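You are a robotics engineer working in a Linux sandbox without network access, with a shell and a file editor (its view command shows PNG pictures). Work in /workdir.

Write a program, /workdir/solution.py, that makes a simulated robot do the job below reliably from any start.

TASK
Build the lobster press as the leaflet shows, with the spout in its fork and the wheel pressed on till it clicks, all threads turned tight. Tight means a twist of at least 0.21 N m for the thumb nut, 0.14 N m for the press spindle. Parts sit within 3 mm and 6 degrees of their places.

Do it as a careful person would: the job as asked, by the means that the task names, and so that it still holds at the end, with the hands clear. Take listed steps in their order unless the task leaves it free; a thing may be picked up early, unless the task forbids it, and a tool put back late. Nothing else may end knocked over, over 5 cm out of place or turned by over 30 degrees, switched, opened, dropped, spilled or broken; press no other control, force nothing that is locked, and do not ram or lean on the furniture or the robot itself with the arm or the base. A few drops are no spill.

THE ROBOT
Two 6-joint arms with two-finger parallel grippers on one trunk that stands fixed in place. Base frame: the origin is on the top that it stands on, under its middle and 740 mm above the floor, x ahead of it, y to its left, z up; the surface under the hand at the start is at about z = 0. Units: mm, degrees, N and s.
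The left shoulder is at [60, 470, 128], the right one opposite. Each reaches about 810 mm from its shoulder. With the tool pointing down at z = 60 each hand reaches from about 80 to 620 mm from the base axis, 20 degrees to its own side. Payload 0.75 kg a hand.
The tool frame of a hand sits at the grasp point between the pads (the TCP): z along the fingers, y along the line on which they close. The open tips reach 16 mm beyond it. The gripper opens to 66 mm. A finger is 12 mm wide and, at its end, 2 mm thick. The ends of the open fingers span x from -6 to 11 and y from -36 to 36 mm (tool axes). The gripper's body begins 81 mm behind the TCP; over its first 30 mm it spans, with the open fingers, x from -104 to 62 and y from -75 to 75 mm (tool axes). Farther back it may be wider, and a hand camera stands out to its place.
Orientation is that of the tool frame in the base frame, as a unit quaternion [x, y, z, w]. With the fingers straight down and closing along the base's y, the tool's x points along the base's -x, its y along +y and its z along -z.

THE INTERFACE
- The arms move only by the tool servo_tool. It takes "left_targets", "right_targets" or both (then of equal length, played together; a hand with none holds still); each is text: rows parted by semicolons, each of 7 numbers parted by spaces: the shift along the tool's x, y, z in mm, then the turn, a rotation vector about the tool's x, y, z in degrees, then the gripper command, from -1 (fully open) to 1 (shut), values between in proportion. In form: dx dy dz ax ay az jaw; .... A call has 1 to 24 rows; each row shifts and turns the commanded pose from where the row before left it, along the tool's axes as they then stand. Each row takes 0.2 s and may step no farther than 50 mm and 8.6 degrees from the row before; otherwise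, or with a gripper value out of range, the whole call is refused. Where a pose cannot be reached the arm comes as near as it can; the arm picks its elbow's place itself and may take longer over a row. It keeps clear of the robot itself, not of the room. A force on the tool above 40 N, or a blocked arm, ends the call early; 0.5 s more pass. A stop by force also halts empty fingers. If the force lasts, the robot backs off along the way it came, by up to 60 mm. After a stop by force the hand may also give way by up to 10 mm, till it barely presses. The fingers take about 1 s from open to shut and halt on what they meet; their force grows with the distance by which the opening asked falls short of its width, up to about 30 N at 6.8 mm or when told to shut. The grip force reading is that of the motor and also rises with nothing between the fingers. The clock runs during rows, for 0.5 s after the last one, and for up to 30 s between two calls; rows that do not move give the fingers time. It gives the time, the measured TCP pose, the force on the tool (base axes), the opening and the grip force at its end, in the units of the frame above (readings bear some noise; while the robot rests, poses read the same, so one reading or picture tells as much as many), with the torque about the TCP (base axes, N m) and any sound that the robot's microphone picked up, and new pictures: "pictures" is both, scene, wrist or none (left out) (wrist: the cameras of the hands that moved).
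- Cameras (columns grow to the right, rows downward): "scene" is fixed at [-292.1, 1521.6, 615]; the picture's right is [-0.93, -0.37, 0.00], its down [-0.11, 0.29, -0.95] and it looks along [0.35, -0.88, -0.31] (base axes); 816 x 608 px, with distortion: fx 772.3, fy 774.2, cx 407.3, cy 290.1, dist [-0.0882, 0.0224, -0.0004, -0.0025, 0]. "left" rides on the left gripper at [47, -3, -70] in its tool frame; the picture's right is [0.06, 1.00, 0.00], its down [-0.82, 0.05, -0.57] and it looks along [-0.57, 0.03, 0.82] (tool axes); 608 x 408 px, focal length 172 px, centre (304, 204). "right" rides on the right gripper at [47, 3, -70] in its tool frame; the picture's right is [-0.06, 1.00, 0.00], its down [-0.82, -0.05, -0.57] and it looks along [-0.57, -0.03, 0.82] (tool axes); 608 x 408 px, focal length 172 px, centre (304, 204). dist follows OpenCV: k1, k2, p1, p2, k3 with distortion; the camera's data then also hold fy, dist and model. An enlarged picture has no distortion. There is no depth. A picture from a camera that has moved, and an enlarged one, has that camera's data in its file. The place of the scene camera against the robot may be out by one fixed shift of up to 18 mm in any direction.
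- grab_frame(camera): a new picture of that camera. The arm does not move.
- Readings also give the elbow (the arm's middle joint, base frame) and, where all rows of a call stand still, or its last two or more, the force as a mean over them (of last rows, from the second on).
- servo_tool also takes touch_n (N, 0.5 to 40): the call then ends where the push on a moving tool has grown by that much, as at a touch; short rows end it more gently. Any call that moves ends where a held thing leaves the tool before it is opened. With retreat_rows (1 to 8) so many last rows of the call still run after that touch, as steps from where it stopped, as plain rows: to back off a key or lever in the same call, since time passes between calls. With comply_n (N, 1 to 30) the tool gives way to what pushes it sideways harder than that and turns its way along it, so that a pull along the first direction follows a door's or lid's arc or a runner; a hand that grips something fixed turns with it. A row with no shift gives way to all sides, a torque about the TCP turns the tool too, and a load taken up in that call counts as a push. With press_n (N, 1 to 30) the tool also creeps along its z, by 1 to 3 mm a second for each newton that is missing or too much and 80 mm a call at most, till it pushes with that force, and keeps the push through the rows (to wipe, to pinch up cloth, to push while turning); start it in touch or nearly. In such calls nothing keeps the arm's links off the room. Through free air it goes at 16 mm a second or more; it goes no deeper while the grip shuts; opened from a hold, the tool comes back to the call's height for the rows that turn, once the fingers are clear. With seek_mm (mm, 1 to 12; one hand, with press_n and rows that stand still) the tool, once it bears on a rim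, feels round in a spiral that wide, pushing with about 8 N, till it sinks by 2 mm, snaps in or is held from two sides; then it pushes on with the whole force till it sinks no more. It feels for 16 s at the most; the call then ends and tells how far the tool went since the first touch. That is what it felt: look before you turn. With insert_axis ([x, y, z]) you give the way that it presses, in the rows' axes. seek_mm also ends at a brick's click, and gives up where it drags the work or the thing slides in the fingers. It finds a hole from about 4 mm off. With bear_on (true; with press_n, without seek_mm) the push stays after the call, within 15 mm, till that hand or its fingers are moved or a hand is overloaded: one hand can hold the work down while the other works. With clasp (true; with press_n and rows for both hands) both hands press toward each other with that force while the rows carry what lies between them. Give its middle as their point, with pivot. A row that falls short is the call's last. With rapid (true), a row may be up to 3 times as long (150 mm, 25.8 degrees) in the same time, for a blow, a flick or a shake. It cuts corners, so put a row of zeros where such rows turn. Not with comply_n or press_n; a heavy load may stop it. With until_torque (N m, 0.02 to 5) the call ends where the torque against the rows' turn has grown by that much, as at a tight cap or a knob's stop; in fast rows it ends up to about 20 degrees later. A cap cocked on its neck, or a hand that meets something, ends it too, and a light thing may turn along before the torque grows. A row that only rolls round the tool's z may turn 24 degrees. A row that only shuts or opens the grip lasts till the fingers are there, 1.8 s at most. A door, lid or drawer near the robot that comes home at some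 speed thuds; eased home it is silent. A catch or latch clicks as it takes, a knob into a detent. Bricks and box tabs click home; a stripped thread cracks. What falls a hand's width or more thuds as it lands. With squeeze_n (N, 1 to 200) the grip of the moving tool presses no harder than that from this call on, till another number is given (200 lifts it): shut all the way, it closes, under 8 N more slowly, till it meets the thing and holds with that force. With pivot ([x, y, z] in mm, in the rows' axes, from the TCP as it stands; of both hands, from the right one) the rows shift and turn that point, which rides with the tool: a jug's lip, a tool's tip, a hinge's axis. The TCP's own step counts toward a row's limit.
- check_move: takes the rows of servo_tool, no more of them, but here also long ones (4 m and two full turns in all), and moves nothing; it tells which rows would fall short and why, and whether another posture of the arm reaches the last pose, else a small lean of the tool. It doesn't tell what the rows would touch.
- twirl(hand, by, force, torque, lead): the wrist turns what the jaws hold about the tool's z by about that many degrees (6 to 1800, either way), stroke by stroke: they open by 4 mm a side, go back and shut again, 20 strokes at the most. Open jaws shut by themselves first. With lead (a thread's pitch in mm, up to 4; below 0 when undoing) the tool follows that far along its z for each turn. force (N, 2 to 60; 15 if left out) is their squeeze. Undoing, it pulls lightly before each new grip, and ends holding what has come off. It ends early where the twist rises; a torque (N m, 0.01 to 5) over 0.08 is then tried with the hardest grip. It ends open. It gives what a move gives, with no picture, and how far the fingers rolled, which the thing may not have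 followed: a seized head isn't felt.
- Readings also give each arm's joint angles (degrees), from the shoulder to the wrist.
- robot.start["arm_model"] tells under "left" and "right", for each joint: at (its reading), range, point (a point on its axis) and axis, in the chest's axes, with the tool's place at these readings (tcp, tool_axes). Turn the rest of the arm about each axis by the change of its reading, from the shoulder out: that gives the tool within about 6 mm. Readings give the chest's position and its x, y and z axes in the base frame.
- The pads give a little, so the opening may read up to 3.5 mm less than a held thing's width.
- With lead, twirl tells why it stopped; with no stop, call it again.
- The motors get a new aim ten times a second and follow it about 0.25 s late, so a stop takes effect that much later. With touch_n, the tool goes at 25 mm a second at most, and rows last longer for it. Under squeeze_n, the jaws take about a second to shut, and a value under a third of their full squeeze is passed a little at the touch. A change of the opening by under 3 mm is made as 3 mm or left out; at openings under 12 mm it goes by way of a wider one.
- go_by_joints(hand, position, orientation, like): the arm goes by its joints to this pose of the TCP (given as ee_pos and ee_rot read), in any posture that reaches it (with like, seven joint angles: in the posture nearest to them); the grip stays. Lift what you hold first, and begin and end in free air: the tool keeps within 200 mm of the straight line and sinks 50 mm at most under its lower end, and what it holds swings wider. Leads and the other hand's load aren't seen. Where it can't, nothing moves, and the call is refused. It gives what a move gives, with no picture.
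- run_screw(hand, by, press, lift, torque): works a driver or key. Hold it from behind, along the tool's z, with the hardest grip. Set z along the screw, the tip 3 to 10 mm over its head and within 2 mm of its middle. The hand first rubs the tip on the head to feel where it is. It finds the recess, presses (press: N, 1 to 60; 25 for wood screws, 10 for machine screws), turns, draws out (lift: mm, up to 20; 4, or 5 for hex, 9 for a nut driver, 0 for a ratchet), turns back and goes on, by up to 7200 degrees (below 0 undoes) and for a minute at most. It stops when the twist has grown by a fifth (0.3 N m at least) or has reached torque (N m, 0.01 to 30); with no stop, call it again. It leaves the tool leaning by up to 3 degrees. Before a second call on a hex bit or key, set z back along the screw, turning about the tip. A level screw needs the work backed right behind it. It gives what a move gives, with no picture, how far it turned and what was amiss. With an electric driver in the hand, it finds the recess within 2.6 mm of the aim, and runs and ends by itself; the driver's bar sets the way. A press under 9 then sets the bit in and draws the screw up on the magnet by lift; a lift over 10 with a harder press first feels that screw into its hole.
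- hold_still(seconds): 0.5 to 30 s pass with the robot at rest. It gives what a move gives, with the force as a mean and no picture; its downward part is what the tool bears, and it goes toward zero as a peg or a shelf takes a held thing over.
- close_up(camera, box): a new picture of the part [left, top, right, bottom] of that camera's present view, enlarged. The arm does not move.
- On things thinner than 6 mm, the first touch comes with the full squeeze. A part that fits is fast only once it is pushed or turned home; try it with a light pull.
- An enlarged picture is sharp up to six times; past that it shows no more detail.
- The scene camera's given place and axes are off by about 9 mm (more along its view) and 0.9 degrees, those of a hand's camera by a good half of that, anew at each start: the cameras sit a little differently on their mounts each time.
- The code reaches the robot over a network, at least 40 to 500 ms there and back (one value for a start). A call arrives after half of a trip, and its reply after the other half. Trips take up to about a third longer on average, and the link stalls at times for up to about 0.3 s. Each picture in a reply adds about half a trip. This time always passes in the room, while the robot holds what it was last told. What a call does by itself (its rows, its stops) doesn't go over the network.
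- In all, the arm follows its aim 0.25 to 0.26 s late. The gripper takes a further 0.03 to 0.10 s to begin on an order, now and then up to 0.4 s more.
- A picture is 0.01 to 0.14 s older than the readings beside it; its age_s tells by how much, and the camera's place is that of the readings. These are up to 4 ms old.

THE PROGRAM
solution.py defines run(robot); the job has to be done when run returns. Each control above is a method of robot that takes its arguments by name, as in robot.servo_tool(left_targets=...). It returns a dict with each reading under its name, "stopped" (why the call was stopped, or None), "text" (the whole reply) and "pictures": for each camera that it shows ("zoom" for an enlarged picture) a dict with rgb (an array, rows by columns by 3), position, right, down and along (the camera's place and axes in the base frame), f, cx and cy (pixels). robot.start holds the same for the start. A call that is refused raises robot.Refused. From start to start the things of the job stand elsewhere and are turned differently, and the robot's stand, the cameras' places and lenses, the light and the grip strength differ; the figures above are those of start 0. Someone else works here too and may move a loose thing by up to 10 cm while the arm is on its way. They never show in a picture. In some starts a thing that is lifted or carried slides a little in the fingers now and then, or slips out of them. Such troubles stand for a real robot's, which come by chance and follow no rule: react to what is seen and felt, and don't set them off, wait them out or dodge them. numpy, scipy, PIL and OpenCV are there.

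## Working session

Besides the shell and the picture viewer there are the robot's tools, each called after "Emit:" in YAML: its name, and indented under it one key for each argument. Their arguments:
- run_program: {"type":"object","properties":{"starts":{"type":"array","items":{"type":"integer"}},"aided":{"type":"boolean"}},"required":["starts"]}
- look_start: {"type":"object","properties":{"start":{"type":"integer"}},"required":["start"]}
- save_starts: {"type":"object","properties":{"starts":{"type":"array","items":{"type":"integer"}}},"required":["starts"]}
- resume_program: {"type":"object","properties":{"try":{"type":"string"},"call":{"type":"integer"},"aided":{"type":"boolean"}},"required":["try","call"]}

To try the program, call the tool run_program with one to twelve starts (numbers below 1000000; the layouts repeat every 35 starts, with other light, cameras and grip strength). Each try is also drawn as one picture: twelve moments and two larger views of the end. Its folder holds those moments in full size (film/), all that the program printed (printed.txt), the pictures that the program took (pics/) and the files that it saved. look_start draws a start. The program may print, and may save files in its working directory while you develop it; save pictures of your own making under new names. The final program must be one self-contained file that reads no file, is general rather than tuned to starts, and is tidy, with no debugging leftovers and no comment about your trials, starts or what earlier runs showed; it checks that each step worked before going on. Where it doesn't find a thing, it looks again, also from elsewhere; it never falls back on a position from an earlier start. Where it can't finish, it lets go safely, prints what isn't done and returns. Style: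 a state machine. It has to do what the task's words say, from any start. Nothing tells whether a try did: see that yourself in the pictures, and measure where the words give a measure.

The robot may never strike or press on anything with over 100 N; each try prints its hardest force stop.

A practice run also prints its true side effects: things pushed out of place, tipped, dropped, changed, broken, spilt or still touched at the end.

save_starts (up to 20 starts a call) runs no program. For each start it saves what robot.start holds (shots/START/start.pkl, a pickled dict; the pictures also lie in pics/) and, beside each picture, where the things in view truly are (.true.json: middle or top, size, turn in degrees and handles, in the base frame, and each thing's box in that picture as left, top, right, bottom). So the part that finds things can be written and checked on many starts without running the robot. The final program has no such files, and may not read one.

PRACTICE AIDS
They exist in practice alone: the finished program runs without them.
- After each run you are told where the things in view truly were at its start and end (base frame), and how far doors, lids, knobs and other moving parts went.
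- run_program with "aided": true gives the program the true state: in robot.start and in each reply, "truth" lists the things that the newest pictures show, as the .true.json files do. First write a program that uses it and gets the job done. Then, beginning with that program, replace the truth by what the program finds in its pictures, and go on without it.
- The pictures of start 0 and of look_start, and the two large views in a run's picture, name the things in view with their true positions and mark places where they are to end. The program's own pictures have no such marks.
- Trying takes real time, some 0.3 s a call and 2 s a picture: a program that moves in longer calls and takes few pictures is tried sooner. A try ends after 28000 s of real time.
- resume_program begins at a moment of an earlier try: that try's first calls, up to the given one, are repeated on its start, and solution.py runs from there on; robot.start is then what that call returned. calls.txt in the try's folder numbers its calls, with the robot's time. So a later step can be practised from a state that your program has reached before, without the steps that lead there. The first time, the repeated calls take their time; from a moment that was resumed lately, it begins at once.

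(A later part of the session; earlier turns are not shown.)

```bash
cd /workdir; ls; ls -la dev; wc -l dev/[a-z]_*.py
```

```text
dev
old
pics
runs
shots
solution.py
start0
v
total 492
drwxr-xr-x 2 agent agent   4096 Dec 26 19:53 .
drwxr-xr-x 9 agent agent   4096 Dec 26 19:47 ..
-rw-r--r-- 1 agent agent  21430 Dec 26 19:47 a_geom.py
-rwxr-xr-x 1 agent agent    296 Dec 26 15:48 b.sh
-rw-r--r-- 1 agent agent   4226 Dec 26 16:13 b_kin.py
-rw-r--r-- 1 agent agent  10278 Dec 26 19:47 c_arm.py
-rw-r--r-- 1 agent agent 114886 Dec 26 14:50 caldata.pkl
-rw-r--r-- 1 agent agent  76658 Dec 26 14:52 caldata2.pkl
-rw-r--r-- 1 agent agent    878 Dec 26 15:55 calls.py
-rw-r--r-- 1 agent agent    457 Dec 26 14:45 cam.pkl
-rwxr-xr-x 1 agent agent    399 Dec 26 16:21 cp.sh
-rw-r--r-- 1 agent agent  10353 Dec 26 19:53 d_parts.py
-rw-r--r-- 1 agent agent   1124 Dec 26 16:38 df.py
-rw-r--r-- 1 agent agent   2396 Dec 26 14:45 dimfit.py
-rw-r--r-- 1 agent agent   1570 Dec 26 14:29 e1.py
-rw-r--r-- 1 agent agent    437 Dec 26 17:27 e10.py
-rw-r--r-- 1 agent agent   1937 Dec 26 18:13 e11.py
-rw-r--r-- 1 agent agent   1480 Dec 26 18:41 e12.py
-rw-r--r-- 1 agent agent    874 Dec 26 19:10 e13.py
-rw-r--r-- 1 agent agent   1206 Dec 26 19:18 e14.py
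-rw-r--r-- 1 agent agent    557 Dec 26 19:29 e15.py
-rw-r--r-- 1 agent agent   1412 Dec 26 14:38 e2.py
-rw-r--r-- 1 agent agent   2656 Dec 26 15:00 e3.py
-rw-r--r-- 1 agent agent   1631 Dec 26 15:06 e4.py
-rw-r--r-- 1 agent agent   2502 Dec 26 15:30 e5.py
-rw-r--r-- 1 agent agent    898 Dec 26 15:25 e6.py
-rw-r--r-- 1 agent agent   1749 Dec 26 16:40 e7.py
-rw-r--r-- 1 agent agent    863 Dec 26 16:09 e8.py
-rw-r--r-- 1 agent agent    853 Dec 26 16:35 e9.py
-rw-r--r-- 1 agent agent   8317 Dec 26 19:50 e_room.py
-rw-r--r-- 1 agent agent   6332 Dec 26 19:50 f_calib.py
-rw-r--r-- 1 agent agent   2660 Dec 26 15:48 fake.py
-rw-r--r-- 1 agent agent  11986 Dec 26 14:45 fing.pkl
-rw-r--r-- 1 agent agent    518 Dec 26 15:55 fits.py
-rw-r--r-- 1 agent agent   9520 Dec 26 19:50 g_find.py
-rw-r--r-- 1 agent agent   7614 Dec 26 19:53 h_grip.py
-rw-r--r-- 1 agent agent   2974 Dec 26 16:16 hooks.py
-rw-r--r-- 1 agent agent  11279 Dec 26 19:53 i_work.py
-rw-r--r-- 1 agent agent   7100 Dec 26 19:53 j_screw.py
-rw-r--r-- 1 agent agent   4554 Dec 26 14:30 k0.py
-rw-r--r-- 1 agent agent  10368 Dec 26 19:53 k_job.py
-rw-r--r-- 1 agent agent    278 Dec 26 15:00 mk.py
-rw-r--r-- 1 agent agent   3793 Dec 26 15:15 models0.py
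-rw-r--r-- 1 agent agent    765 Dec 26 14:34 mont.py
-rw-r--r-- 1 agent agent   3290 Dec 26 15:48 rec.py
-rw-r--r-- 1 agent agent    549 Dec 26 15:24 show.py
-rw-r--r-- 1 agent agent    126 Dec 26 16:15 sub.py
-rw-r--r-- 1 agent agent   2252 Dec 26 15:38 t_find.py
-rw-r--r-- 1 agent agent   1344 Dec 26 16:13 t_plan.py
-rw-r--r-- 1 agent agent    806 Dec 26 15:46 truthroom.py
-rw-r--r-- 1 agent agent   4664 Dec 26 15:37 util.py
-rw-r--r-- 1 agent agent    848 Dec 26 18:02 x0.py
   489 dev/a_geom.py
    82 dev/b_kin.py
   204 dev/c_arm.py
   230 dev/d_parts.py
   155 dev/e_room.py
   124 dev/f_calib.py
   189 dev/g_find.py
   151 dev/h_grip.py
   224 dev/i_work.py
   150 dev/j_screw.py
   244 dev/k_job.py
    21 dev/t_find.py
    19 dev/t_plan.py
  2282 total
```

```bash
cd /workdir; cat dev/a_geom.py dev/b_kin.py
```

```text
import numpy as np
import cv2
from scipy.spatial import ConvexHull
from scipy.spatial.transform import Rotation

cv2.setNumThreads(1)
UP = np.array([0.0, 0.0, 1.0])


# ------------------------------------------------------------------ poses

def turn(v):
    """Rotation matrix of a rotation vector (radians)."""
    return cv2.Rodrigues(np.asarray(v, float))[0]


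def turn_of(R):
    """Rotation vector (radians) of a rotation matrix."""
    return Rotation.from_matrix(R).as_rotvec()


def about(axis, degrees):
    return turn(unit(axis) * np.radians(degrees))


def unit(v):
    v = np.asarray(v, float)
    return v / np.maximum(np.linalg.norm(v, axis=-1, keepdims=True), 1e-12)


def pose(p=(0, 0, 0), R=None):
    T = np.eye(4)
    T[:3, 3] = p
    if R is not None:
        T[:3, :3] = R
    return T


def upright(p, yaw=0.0):
    return pose(p, about(UP, yaw))


def inverse(T):
    return pose(-T[:3, :3].T @ T[:3, 3], T[:3, :3].T)


def apply(T, points):
    return np.asarray(points, float) @ T[:3, :3].T + T[:3, 3]


def shifted(T, shift):
    return pose(T[:3, 3] + shift, T[:3, :3])


def lifted(T, height):
    return pose(UP * height) @ T


def backed(T, distance):
    return T @ pose((0, 0, -distance))


def pivoted(T, point, R):
    return pose(point - R @ point, R) @ T


def nudged(T, d):
    """T shifted by d[:3] and turned about its own origin by d[3:], both in the outer axes."""
    return pose(T[:3, 3] + d[:3], turn(d[3:]) @ T[:3, :3])


def gap(A, B):
    """The nudge that takes pose A to pose B."""
    return np.r_[B[:3, 3] - A[:3, 3], turn_of(B[:3, :3] @ A[:3, :3].T)]


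def apart(A, B):
    """How far two poses differ, in mm and in degrees."""
    d = gap(A, B)
    return float(np.linalg.norm(d[:3])), float(np.degrees(np.linalg.norm(d[3:])))


def heading(v):
    return float(np.degrees(np.arctan2(v[1], v[0])))


def level(degrees):
    return np.array([np.cos(np.radians(degrees)), np.sin(np.radians(degrees)), 0.0])


def wrap(degrees):
    return (degrees + 180.0) % 360.0 - 180.0


def angle(a, b):
    return float(np.degrees(np.arccos(np.clip(unit(a) @ unit(b), -1, 1))))


def facing(yaw, lean=0.0):
    """Tool axes with the fingers down, leaning toward yaw, and the camera looking that way."""
    z = level(yaw) * np.sin(np.radians(lean)) - UP * np.cos(np.radians(lean))
    y = np.cross(UP, level(yaw))
    return np.column_stack([np.cross(y, z), y, z])


# ------------------------------------------------------------------ shapes

class Lathe:
    """A turned body. Its profile runs anticlockwise in (radius, height); a third entry marks a sharp ring."""

    def __init__(self, profile, frame=None, step=4.0, outline=True):
        self.frame = np.eye(4) if frame is None else frame
        self.back = inverse(self.frame)
        rz = np.array([p[:2] for p in profile], float)
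        self.a, self.d = rz[:-1], np.diff(rz, axis=0)
        out = unit(self.d[:, ::-1] * [1, -1])
        rings = []
        for i, p in enumerate(profile):
            if len(p) > 2:
                count = int(np.clip(2 * np.pi * p[0] / step + 0.37, 14, 60))
                normal = unit(out[max(i - 1, 0)] + out[min(i, len(out) - 1)])
                rings += [(p[0], p[1], *normal, 2 * np.pi * k / count) for k in range(count)]
        r, z, nr, nz, phi = np.array(rings).reshape(-1, 5).T
        c, s = np.cos(phi), np.sin(phi)
        self.ring = (np.c_[r * c, r * s, z], np.c_[-s, c, 0 * c], np.c_[nr * c, nr * s, nz])
        limbs = []
        for a, d, n in zip(self.a, self.d, out):
            length = np.linalg.norm(d)
            if outline and n[0] > 0.25 and length > 1.4:
                count = int(np.clip(length / step * 1.5 + 0.63, 1, 30))
                limbs += [(*(a + d * (k + 0.5) / count), *n, side) for k in range(count) for side in (-1, 1)]
        self.limbs = np.array(limbs).reshape(-1, 5).T

    def edges(self, eye):
        """Edge points as seen from the eye: place, normal of the plane of sight, outward normal."""
        e = apply(self.back, eye)
        r, z, nr, nz, side = self.limbs
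        cosine = (nr * r + nz * (z - e[2])) / (nr * max(np.hypot(e[0], e[1]), 1e-6))
        phi = np.arctan2(e[1], e[0]) + side * np.arccos(np.clip(cosine, -1, 1))
        c, s = np.cos(phi), np.sin(phi)
        normal = np.c_[nr * c, nr * s, nz]
        points, tangents, outward = self.ring
        sight = np.vstack([unit(np.cross(points - e, tangents)), normal])
        outward = np.vstack([outward, normal * np.where(np.abs(cosine) < 1, 1, -1)[:, None]])
        R = self.frame[:3, :3]
        return apply(self.frame, np.vstack([points, np.c_[r * c, r * s, z]])), sight @ R.T, outward @ R.T

    def hides(self, points, eye):
        """Which points this body hides from the eye."""
        p, e = apply(self.back, points), apply(self.back, eye)
        v = e - p
        tall = np.abs(self.d[:, 1]) > 1e-9
        hidden = np.zeros(len(p), bool)
        with np.errstate(all="ignore"):
            a, d = self.a[~tall], self.d[~tall]
            t = (a[:, 1] - p[:, 2:]) / v[:, 2:]
            s = (np.hypot(p[:, :1] + t * v[:, :1], p[:, 1:2] + t * v[:, 1:2]) - a[:, 0]) / d[:, 0]
            hidden |= ((t > 0) & (t < 1) & (s >= 0) & (s <= 1)).any(1)
            a, d = self.a[tall], self.d[tall]
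            slope = d[:, 0] / d[:, 1]
            r0, r1 = a[:, 0] + slope * (p[:, 2:] - a[:, 1]), slope * v[:, 2:]
            A = (v[:, :2] ** 2).sum(1)[:, None] - r1 * r1
            B = (v[:, :2] * p[:, :2]).sum(1)[:, None] - r0 * r1
            root = np.sqrt(B * B - A * ((p[:, :2] ** 2).sum(1)[:, None] - r0 * r0))
            for t in ((-B - root) / A, (-B + root) / A):
                s = (p[:, 2:] + t * v[:, 2:] - a[:, 1]) / d[:, 1]
                hidden |= ((t > 0) & (t < 1) & (s >= 0) & (s <= 1)).any(1)
        return hidden


class Block:
    """A convex body given by its corners, grown by `rounding`. `keep` picks the edges that show well."""

    def __init__(self, corners, frame=None, step=4.0, keep=None, margin=1.0, rounding=0.0):
        self.points = apply(np.eye(4) if frame is None else frame, corners)
        self.rounding = rounding
        hull = ConvexHull(self.points)
        planes = hull.equations
        found = {}
        for i, (face, neighbours) in enumerate(zip(hull.simplices, hull.neighbors)):
            for k, j in enumerate(neighbours):
                if j > i and planes[i, :3] @ planes[j, :3] < 0.97:
                    found[tuple(sorted(np.delete(face, k)))] = np.r_[planes[i, :3], planes[j, :3]]
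        rows = []
        for (i, j), faces in sorted(found.items()):
            a, b = self.points[i], self.points[j]
            length, along = np.linalg.norm(b - a) - 2 * margin, unit(b - a)
            count = int(np.clip(length / step + 0.63, 0, 40)) if keep is None or keep(along) else 0
            rows += [np.r_[a + along * (margin + length * (k + 0.5) / count), along, faces] for k in range(count)]
        self.creases = np.hsplit(np.array(rows).reshape(-1, 12), 4)
        planes = np.unique(planes.round(6), axis=0)
        self.normals, self.offsets = planes[:, :3], planes[:, 3] - 0.4 * rounding

    def edges(self, eye):
        points, tangents, one, other = self.creases
        sight, outward = unit(np.cross(points - eye, tangents)), unit(one + other)
        if self.rounding:
            rim = (one * (points - eye)).sum(1) * (other * (points - eye)).sum(1) < 0
            sight = sight * np.sign((sight * outward).sum(1))[:, None]
            points = points + np.where(rim[:, None], self.rounding * sight, -outward)
        return points, sight, outward

    def hides(self, points, eye):
        start = points @ self.normals.T + self.offsets
        rate = (eye @ self.normals.T + self.offsets) - start
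        rate = np.where(np.abs(rate) < 1e-9, 1e-9, rate)
        t = -start / rate
        return np.where(rate < 0, t, 0).max(1).clip(0) < np.where(rate > 0, t, 1).min(1).clip(None, 1)


class Torus(Lathe):
    def __init__(self, radius, tube, height):
        ring = np.linspace(0, 2 * np.pi, 13)
        super().__init__(list(zip(radius + tube * np.cos(ring), height + tube * np.sin(ring))), outline=False)
        phi = np.repeat(np.arange(48) * np.pi / 24, 2)
        self.tube, self.side = tube, np.tile([1, -1], 48)[:, None]
        self.core = np.c_[radius * np.cos(phi), radius * np.sin(phi), np.full(96, height)]
        self.tangents = np.c_[-np.sin(phi), np.cos(phi), np.zeros(96)]

    def edges(self, eye):
        normals = unit(np.cross(self.core - eye, self.tangents)) * self.side
        return self.core + self.tube * normals, normals, normals


class Dome(Lathe):
    """The upper half of an ellipsoid that stands at a height."""

    def __init__(self, radius, rise, height):
        arc = np.linspace(0, np.pi / 2, 10)
        super().__init__(list(zip(0.98 * radius * np.cos(arc), height + 0.98 * rise * np.sin(arc))), outline=False)
        self.axes, self.centre = np.array([radius, radius, rise]), height * UP

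    def edges(self, eye):
        e = (eye - self.centre) / self.axes
        u = unit(np.cross(e, UP) + 1e-9)
        phi = np.arange(36)[:, None] * np.pi / 18
        rim = e / (e @ e) + np.sqrt(max(1 - 1 / (e @ e), 0)) * (np.cos(phi) * u + np.sin(phi) * np.cross(unit(e), u))
        normals = unit(rim / self.axes)
        return self.centre + rim * self.axes, normals, normals


class Wire:
    """Bare edges that hide nothing; each has its two ends, its outward normal and its number of points."""

    def __init__(self, lines):
        rows = [np.r_[a + (b - a) * (k + 0.5) / count, unit(b - a), out]
                for a, b, out, count in lines for k in range(count)]
        self.points, self.tangents, self.outward = np.hsplit(np.array(rows), 3)

    def edges(self, eye):
        return self.points, unit(np.cross(self.points - eye, self.tangents)), self.outward

    def hides(self, points, eye):
        return np.zeros(len(points), bool)


def box(x, y, z):
    return [(a, b, c) for a in x for b in y for c in z]


def around(point, x, y, z=0.0):
    """The corners of a box with these half sizes."""
    return point + np.array(box((-x, x), (-y, y), (-z, z)))


class Model:
    """A thing made of several bodies, in its own frame, and a ball (centre and radius) that holds it."""

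    def __init__(self, *shapes, ball=(np.zeros(3), np.inf)):
        self.shapes, self.ball = shapes, ball

    def all_edges(self, eye):
        parts = [s.edges(eye) for s in self.shapes]
        return tuple(np.vstack([p[k] for p in parts]) for k in range(3))

    def hides(self, points, eye):
        hidden = np.zeros(len(points), bool)
        near = np.linalg.norm(np.cross(unit(points - eye), self.ball[0] - eye), axis=1) < self.ball[1]
        for s in self.shapes:
            doubtful = near & ~hidden
            if doubtful.any():
                hidden[doubtful] = s.hides(points[doubtful], eye)
        return hidden


# ------------------------------------------------------------------ pictures

class View:
    """A picture with the pose of its camera (x right, y down, z along the view)."""

    def __init__(self, picture, camera):
        self.rgb = np.asarray(picture["rgb"])
        self.f, self.centre = float(picture["f"]), np.array([picture["cx"], picture["cy"]], float) - 0.5
        self.size = np.array(self.rgb.shape[1::-1])
        self.camera = camera
        self.screens = []
        self.tone = cv2.GaussianBlur(np.log(self.rgb.astype(np.float32) + 25.0), (0, 0), 0.8)

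    @property
    def eye(self):
        return self.camera[:3, 3]

    def local(self, points):
        return (np.asarray(points, float) - self.eye) @ self.camera[:3, :3]

    def pixels(self, points):
        c = self.local(points)
        return self.centre + self.f * c[..., :2] / np.maximum(c[..., 2:], 1e-3)

    def inside(self, pixels, margin=0):
        return ((pixels > margin) & (pixels < self.size - 1 - margin)).all(-1)

    def rays(self, pixels):
        d = (np.asarray(pixels, float) - self.centre) / self.f
        return np.concatenate([d, np.ones_like(d[..., :1])], -1) @ self.camera[:3, :3].T

    def on_level(self, pixels, z):
        d = self.rays(pixels)
        return self.eye + d * ((z - self.eye[2]) / np.minimum(d[..., 2], -1e-3))[..., None]

    def outline(self, model, T, others=(), whole=False):
        """The model's visible edge points: index, place, pixel and normal; `whole` ignores the frame and fingers."""
        eye = apply(inverse(T), self.eye)
        points, sight, outward = model.all_edges(eye)
        world = apply(T, points)
        pixels = self.pixels(world)
        index = np.flatnonzero((whole | self.inside(pixels, 3)) & (self.local(world)[:, 2] > 10))
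        lifted = points[index] + 0.25 * outward[index]
        shown = ~model.hides(lifted, eye)
        index, lifted = index[shown], apply(T, lifted[shown])
        for other, where in () if whole else (*others, *self.screens):
            if other is not model or where is not T:
                back = inverse(where)
                shown = ~other.hides(apply(back, lifted), apply(back, self.eye))
                index, lifted = index[shown], lifted[shown]
        sight = sight[index] * np.where((sight[index] * outward[index]).sum(1) < 0, -1, 1)[:, None]
        normals = unit((sight @ T[:3, :3].T @ self.camera[:3, :3])[:, :2])
        return index, world[index], pixels[index], normals

    def covered(self, things, shrink=4):
        """A mask of the pixels at which these posed models are in the way."""
        u, v = np.meshgrid(*(np.arange(0.5 * shrink, n, shrink) - 0.5 for n in self.size))
        far = self.eye + 1500 * self.rays(np.c_[u.ravel(), v.ravel()])
        mask = np.zeros(len(far), bool)
        for model, T in things:
            mask |= model.hides(apply(inverse(T), far), apply(inverse(T), self.eye))
        mask = cv2.dilate(mask.reshape(u.shape).astype(np.uint8), np.ones((3, 3), np.uint8))
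        return cv2.resize(mask, tuple(self.size), interpolation=cv2.INTER_NEAREST) > 0

    def sample(self, image, pixels):
        p = np.ascontiguousarray(pixels, np.float32)
        return cv2.remap(image, p, None, cv2.INTER_LINEAR, borderMode=cv2.BORDER_REPLICATE)

    def contrast(self, pixels, normals, reach):
        """Edge strength along each normal, from -reach to reach pixels."""
        steps = np.arange(-reach - 1, reach + 2)
        line = pixels[:, None] + steps[None, :, None] * normals[:, None]
        side = 1.5 * normals[:, None, ::-1] * [1, -1]
        rows = [self.sample(self.tone, line + k * side) for k in (-1, 0, 1)]
        mean = sum(rows) / 3
        across = np.linalg.norm(mean[:, 2:] - mean[:, :-2], axis=-1)
        along = np.linalg.norm(rows[2] - rows[0], axis=-1)[:, 1:-1]
        return np.maximum(across - 0.5 * along, 0)


def nearest_edges(strength, spread):
    """For each row of edge strengths: the offset of the likeliest edge, and a weight for it."""
    reach = strength.shape[1] // 2
    before, middle, after = strength[:, :-2], strength[:, 1:-1], strength[:, 2:]
    offsets = np.arange(1 - reach, reach)
    merit = np.where((middle >= before) & (middle > after), middle / (middle + 0.08), 0)
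    merit = merit * np.sqrt(middle / (middle.max(1, keepdims=True) + 1e-6))
    best = (merit * np.exp(-0.5 * (offsets / spread) ** 2)).argmax(1)
    rows = np.arange(len(best))
    a, b, c = before[rows, best], middle[rows, best], after[rows, best]
    fine = np.clip(0.5 * (a - c) / np.minimum(a - 2 * b + c, -1e-6), -0.5, 0.5)
    return offsets[best] + fine, np.where(b > 0.025, merit[rows, best], 0)


def edge_maps(view):
    """How much each pixel looks like an edge, for eight directions of its normal."""
    if not hasattr(view, "maps"):
        gx, gy = (cv2.Sobel(view.tone, cv2.CV_32F, *d, scale=0.25) for d in ((1, 0), (0, 1)))
        xx, xy, yy = ((a * b).sum(2) for a, b in ((gx, gx), (gx, gy), (gy, gy)))
        size = np.maximum(np.sqrt(xx + yy) - 0.02, 0)
        size, twice = size / (size + 0.06), np.arctan2(2 * xy, xx - yy)
        maps = [size * np.maximum(np.cos(twice - k * np.pi / 4), 0) ** 2 for k in range(8)]
        view.clear = ~view.covered(view.screens)
        view.maps = {0: [m * view.clear for m in maps]}
    return view.maps


def spread_maps(view, radius):
    maps = edge_maps(view)
    if radius not in maps:
        disc = cv2.getStructuringElement(cv2.MORPH_ELLIPSE, (2 * radius + 1,) * 2)
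        wide = [cv2.GaussianBlur(cv2.dilate(m, disc), (0, 0), 0.3 + 0.5 * radius) for m in maps[0]]
        clutter = cv2.blur(sum(wide) / 8, (4 * radius + 5,) * 2)
        maps[radius] = np.array([w - 0.8 * clutter for w in wide], np.float16)
    return maps[radius]


def sweep(view, model, T, shifts, step, most=120):
    """How well the model's edges match the picture at each of these shifts of T, about `step` mm apart."""
    _, points, _, normals = view.outline(model, T, whole=True)
    if len(points) < 12:
        return np.zeros(len(shifts))
    every = np.linspace(0, len(points) - 1, min(most, len(points))).astype(int)
    local, normals = view.local(points[every]).astype(np.float32), normals[every]
    radius = int(np.clip(round(0.5 * step * view.f / np.median(local[:, 2])), 1, 6))
    maps = spread_maps(view, radius)
    bins = np.round(np.arctan2(normals[:, 1], normals[:, 0]) * 8 / np.pi).astype(int) % 8
    c = local[None] + (shifts @ view.camera[:3, :3]).astype(np.float32)[:, None]
    p = np.rint(view.centre.astype(np.float32) + np.float32(view.f) * c[..., :2] / np.maximum(c[..., 2:], 1))
    x, y = np.clip(p[..., 0], 0, view.size[0] - 1).astype(int), np.clip(p[..., 1], 0, view.size[1] - 1).astype(int)
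    seen = view.inside(p) & view.clear[y, x]
    return (maps[bins, y, x].astype(np.float32) * seen).sum(1) / np.maximum(seen.sum(1), 0.7 * len(every))


def lattice(reach, step, u=(1, 0, 0), v=(0, 1, 0)):
    """Shifts in a square of the plane of u and v."""
    a = np.arange(-round(reach / step), round(reach / step) + 1) * step
    return (a[:, None, None] * np.array(u, float) + a[None, :, None] * np.array(v, float)).reshape(-1, 3)


class Fit:
    """A fitted pose, the share of the model's edges found at it, and what the edges tell about it."""

    def __init__(self, T, share, count, information, pull):
        self.T, self.share, self.count, self.information, self.pull = T, share, count, information, pull


def belief(shift, tilt, yaw=None, height=None):
    """Information matrix of a pose known to these spreads (mm and degrees)."""
    spreads = [shift, shift, shift if height is None else height,
               *np.radians([tilt, tilt, tilt if yaw is None else yaw])]
    return np.diag(np.array(spreads) ** -2.0)


def measure(view, model, T, others, spread):
    """Edge points, how each one's pixel moves with it, and where and how clearly the picture has its edge."""
    _, points, pixels, normals = view.outline(model, T, others)
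    if len(points) < 4:
        return np.zeros((0, 3)), np.zeros((0, 3)), np.zeros(0), np.zeros(0)
    miss, weight = nearest_edges(view.contrast(pixels, normals, int(2.5 * spread) + 2), spread)
    c = view.local(points)
    slope = np.c_[normals, -(normals * c[:, :2]).sum(1) / c[:, 2]] * (view.f / c[:, 2:])
    return points, slope @ view.camera[:3, :3].T, miss, weight


def lever(points, slope, origin):
    """How the pixels move with a nudge about this origin."""
    return np.c_[slope, np.cross(points - origin, slope)]


def robust_step(J, miss, weight, spread, prior, pull):
    """The step that best explains the misses while outliers lose their weight, and its information."""
    d = np.zeros(J.shape[1])
    for _ in range(6):
        w = weight / (1 + ((miss - J @ d) / (0.6 * spread)) ** 2) ** 2 / (1.0 + 0.25 * spread ** 2)
        information = J.T @ (J * w[:, None])
        d = np.linalg.solve(information + prior, J.T @ (w * miss) + prior @ pull)
    return d, information


def refine(views, model, T, prior, others=(), spreads=(6, 4, 2.5, 1.5, 1.2), expected=None):
    """Pull the model's pose onto the edges in the pictures; spreads are the search widths in pixels."""
    expected = T if expected is None else expected
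    for spread in spreads:
        points, slope, miss, weight = (np.concatenate(a) for a in
                                       zip(*(measure(view, model, T, others, spread) for view in views)))
        if len(miss) < 4:
            return Fit(T, 0.0, 0, np.zeros((6, 6)), np.zeros(6))
        J = lever(points, slope, T[:3, 3])
        d, information = robust_step(J, miss, weight, spread, prior, gap(T, expected))
        T = nudged(T, d)
    share = float(np.mean((np.abs(miss - J @ d) < 1.3) & (weight > 0.15)))
    return Fit(T, share, len(miss), information, prior @ gap(expected, T))


def search(view, model, poses, shifts, step, prior, others=(), keep=3):
    """Tries each pose at each shift, refines the likeliest few and gives the fit that holds best."""
    scores = [sweep(view, model, T, shifts, step) for T in poses]
    fits = []
    for k in np.argsort([-s.max() for s in scores])[:keep]:
        T = pose(poses[k][:3, 3] + shifts[scores[k].argmax()], poses[k][:3, :3])
        width = np.clip(step * view.f / max(view.local(T[:3, 3])[2], 30), 3, 12)
        fits.append(refine([view], model, T, prior, others, np.geomspace(width, 1.2, 6)))
    return max(fits, key=lambda fit: fit.share * min(fit.count, 0.6 * max(f.count for f in fits)))
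from a_geom import *


# ------------------------------------------------------------------ kinematics

def spun(axis, a):
    """Rotation matrices about one of the three axes, for an array of angles in radians."""
    i, j = (axis + 1) % 3, (axis + 2) % 3
    R = np.zeros(np.shape(a) + (3, 3))
    R[..., axis, axis] = 1
    R[..., i, i] = R[..., j, j] = np.cos(a)
    R[..., j, i], R[..., i, j] = np.sin(a), -np.sin(a)
    return R


class Linkage:
    """Waist, shoulder, elbow, forearm roll, wrist pitch and roll of one arm; angles in radians."""

    JOINTS = [0, 1, 3, 4, 5, 6]
    WAIST = np.radians(77)

    def __init__(self, model, chest):
        points = np.array(model["point"])[self.JOINTS] + chest
        self.shoulder = points[1]
        mirror = np.sign(model["axis"][0][2])
        self.signs = np.array([mirror, 1, 1, mirror, 1, mirror])
        self.limits = np.sort(np.radians(model["range"])[self.JOINTS] * self.signs[:, None])
        self.limits[0] = np.clip(self.limits[0], -self.WAIST, self.WAIST)
        self.upper, self.fore = np.linalg.norm(points[2] - points[1]), np.linalg.norm(points[4] - points[2])
        self.hand = np.linalg.norm(model["tcp"] + chest - points[4])
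        self.first = self.angles(model["at"])
        rise = points[2] - points[1]
        self.bend = np.arctan2(rise @ level(np.degrees(self.first[0])), rise[2]) - self.first[1]

    def angles(self, reading):
        return np.radians(reading)[self.JOINTS] * self.signs

    def chain(self, q):
        """The elbow's place, the wrist's place and the tool's pose."""
        q = np.moveaxis(np.asarray(q, float), -1, 0)
        waist = spun(2, q[0])
        elbow = self.shoulder + self.upper * (waist @ spun(1, q[1] + self.bend))[..., 2]
        forearm = waist @ spun(1, q[1] + q[2])
        wrist = elbow + self.fore * forearm[..., 2]
        T = np.zeros(q.shape[1:] + (4, 4))
        T[..., :3, :3] = forearm @ spun(2, q[3]) @ spun(1, q[4]) @ spun(2, q[5])
        T[..., :3, 3], T[..., 3, 3] = wrist + self.hand * T[..., :3, 2], 1
        return elbow, wrist, T

    def forward(self, q):
        return self.chain(q)[2]

    def jacobian(self, q):
        T = self.forward(q)
        return np.column_stack([gap(T, other) for other in self.forward(q + 1e-5 * np.eye(6))]) / 1e-5

    def solve(self, T):
        """The joint angles, elbow up, that come nearest to these tool poses."""
        w = T[..., :3, 3] - self.hand * T[..., :3, 2] - self.shoulder
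        waist, far = np.arctan2(w[..., 1], w[..., 0]), np.linalg.norm(w, axis=-1)
        fold = np.arccos(np.clip((far ** 2 - self.upper ** 2 - self.fore ** 2) / (2 * self.upper * self.fore), -1, 1))
        upper = np.arccos(w[..., 2] / far) - np.arctan2(self.fore * np.sin(fold), self.upper + self.fore * np.cos(fold))
        R = np.swapaxes(spun(2, waist) @ spun(1, upper + fold), -1, -2) @ T[..., :3, :3]
        return np.stack([waist, upper - self.bend, fold + self.bend, np.arctan2(R[..., 1, 2], R[..., 0, 2]),
                         np.arccos(np.clip(R[..., 2, 2], -1, 1)), np.arctan2(R[..., 2, 1], -R[..., 2, 0])], -1)

    def strain(self, q):
        """A cost for postures near a joint's end, a straight elbow or a straight wrist; infinite beyond them."""
        room = np.degrees(np.minimum(q - self.limits[:, 0], self.limits[:, 1] - q))
        room[..., 2] = np.minimum(room[..., 2], 2.0 * (np.degrees(q[..., 2] - self.bend) - 8))
        room[..., 3] = np.minimum(room[..., 3], 125 - np.degrees(np.abs(q[..., 3])))
        room[..., 4] = np.minimum(room[..., 4], np.degrees(q[..., 4]) - 8)
        cost = (np.maximum(1 - room / [12, 20, 50, 50, 25, 25], 0) ** 2).sum(-1)
        return np.where(room.min(-1) < 4, np.inf, cost)

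    def burden(self, q, weight):
        """A cost for postures from which the shoulder can barely raise the arm and a load (N); infinite beyond."""
        elbow, wrist, tool = self.chain(q)
        out = spun(2, q[..., 0])[..., 0] / 1000
        levers = [((p - self.shoulder) * out).sum(-1) for p in (elbow, wrist, tool[..., :3, 3])]
        torque = 9.6 * levers[0] + 8.25 * levers[1] + (3.8 + weight) * levers[2]
        return np.where(torque > 11.4, np.inf, np.maximum((torque - 10.5) / 0.5, 0) ** 2)
```

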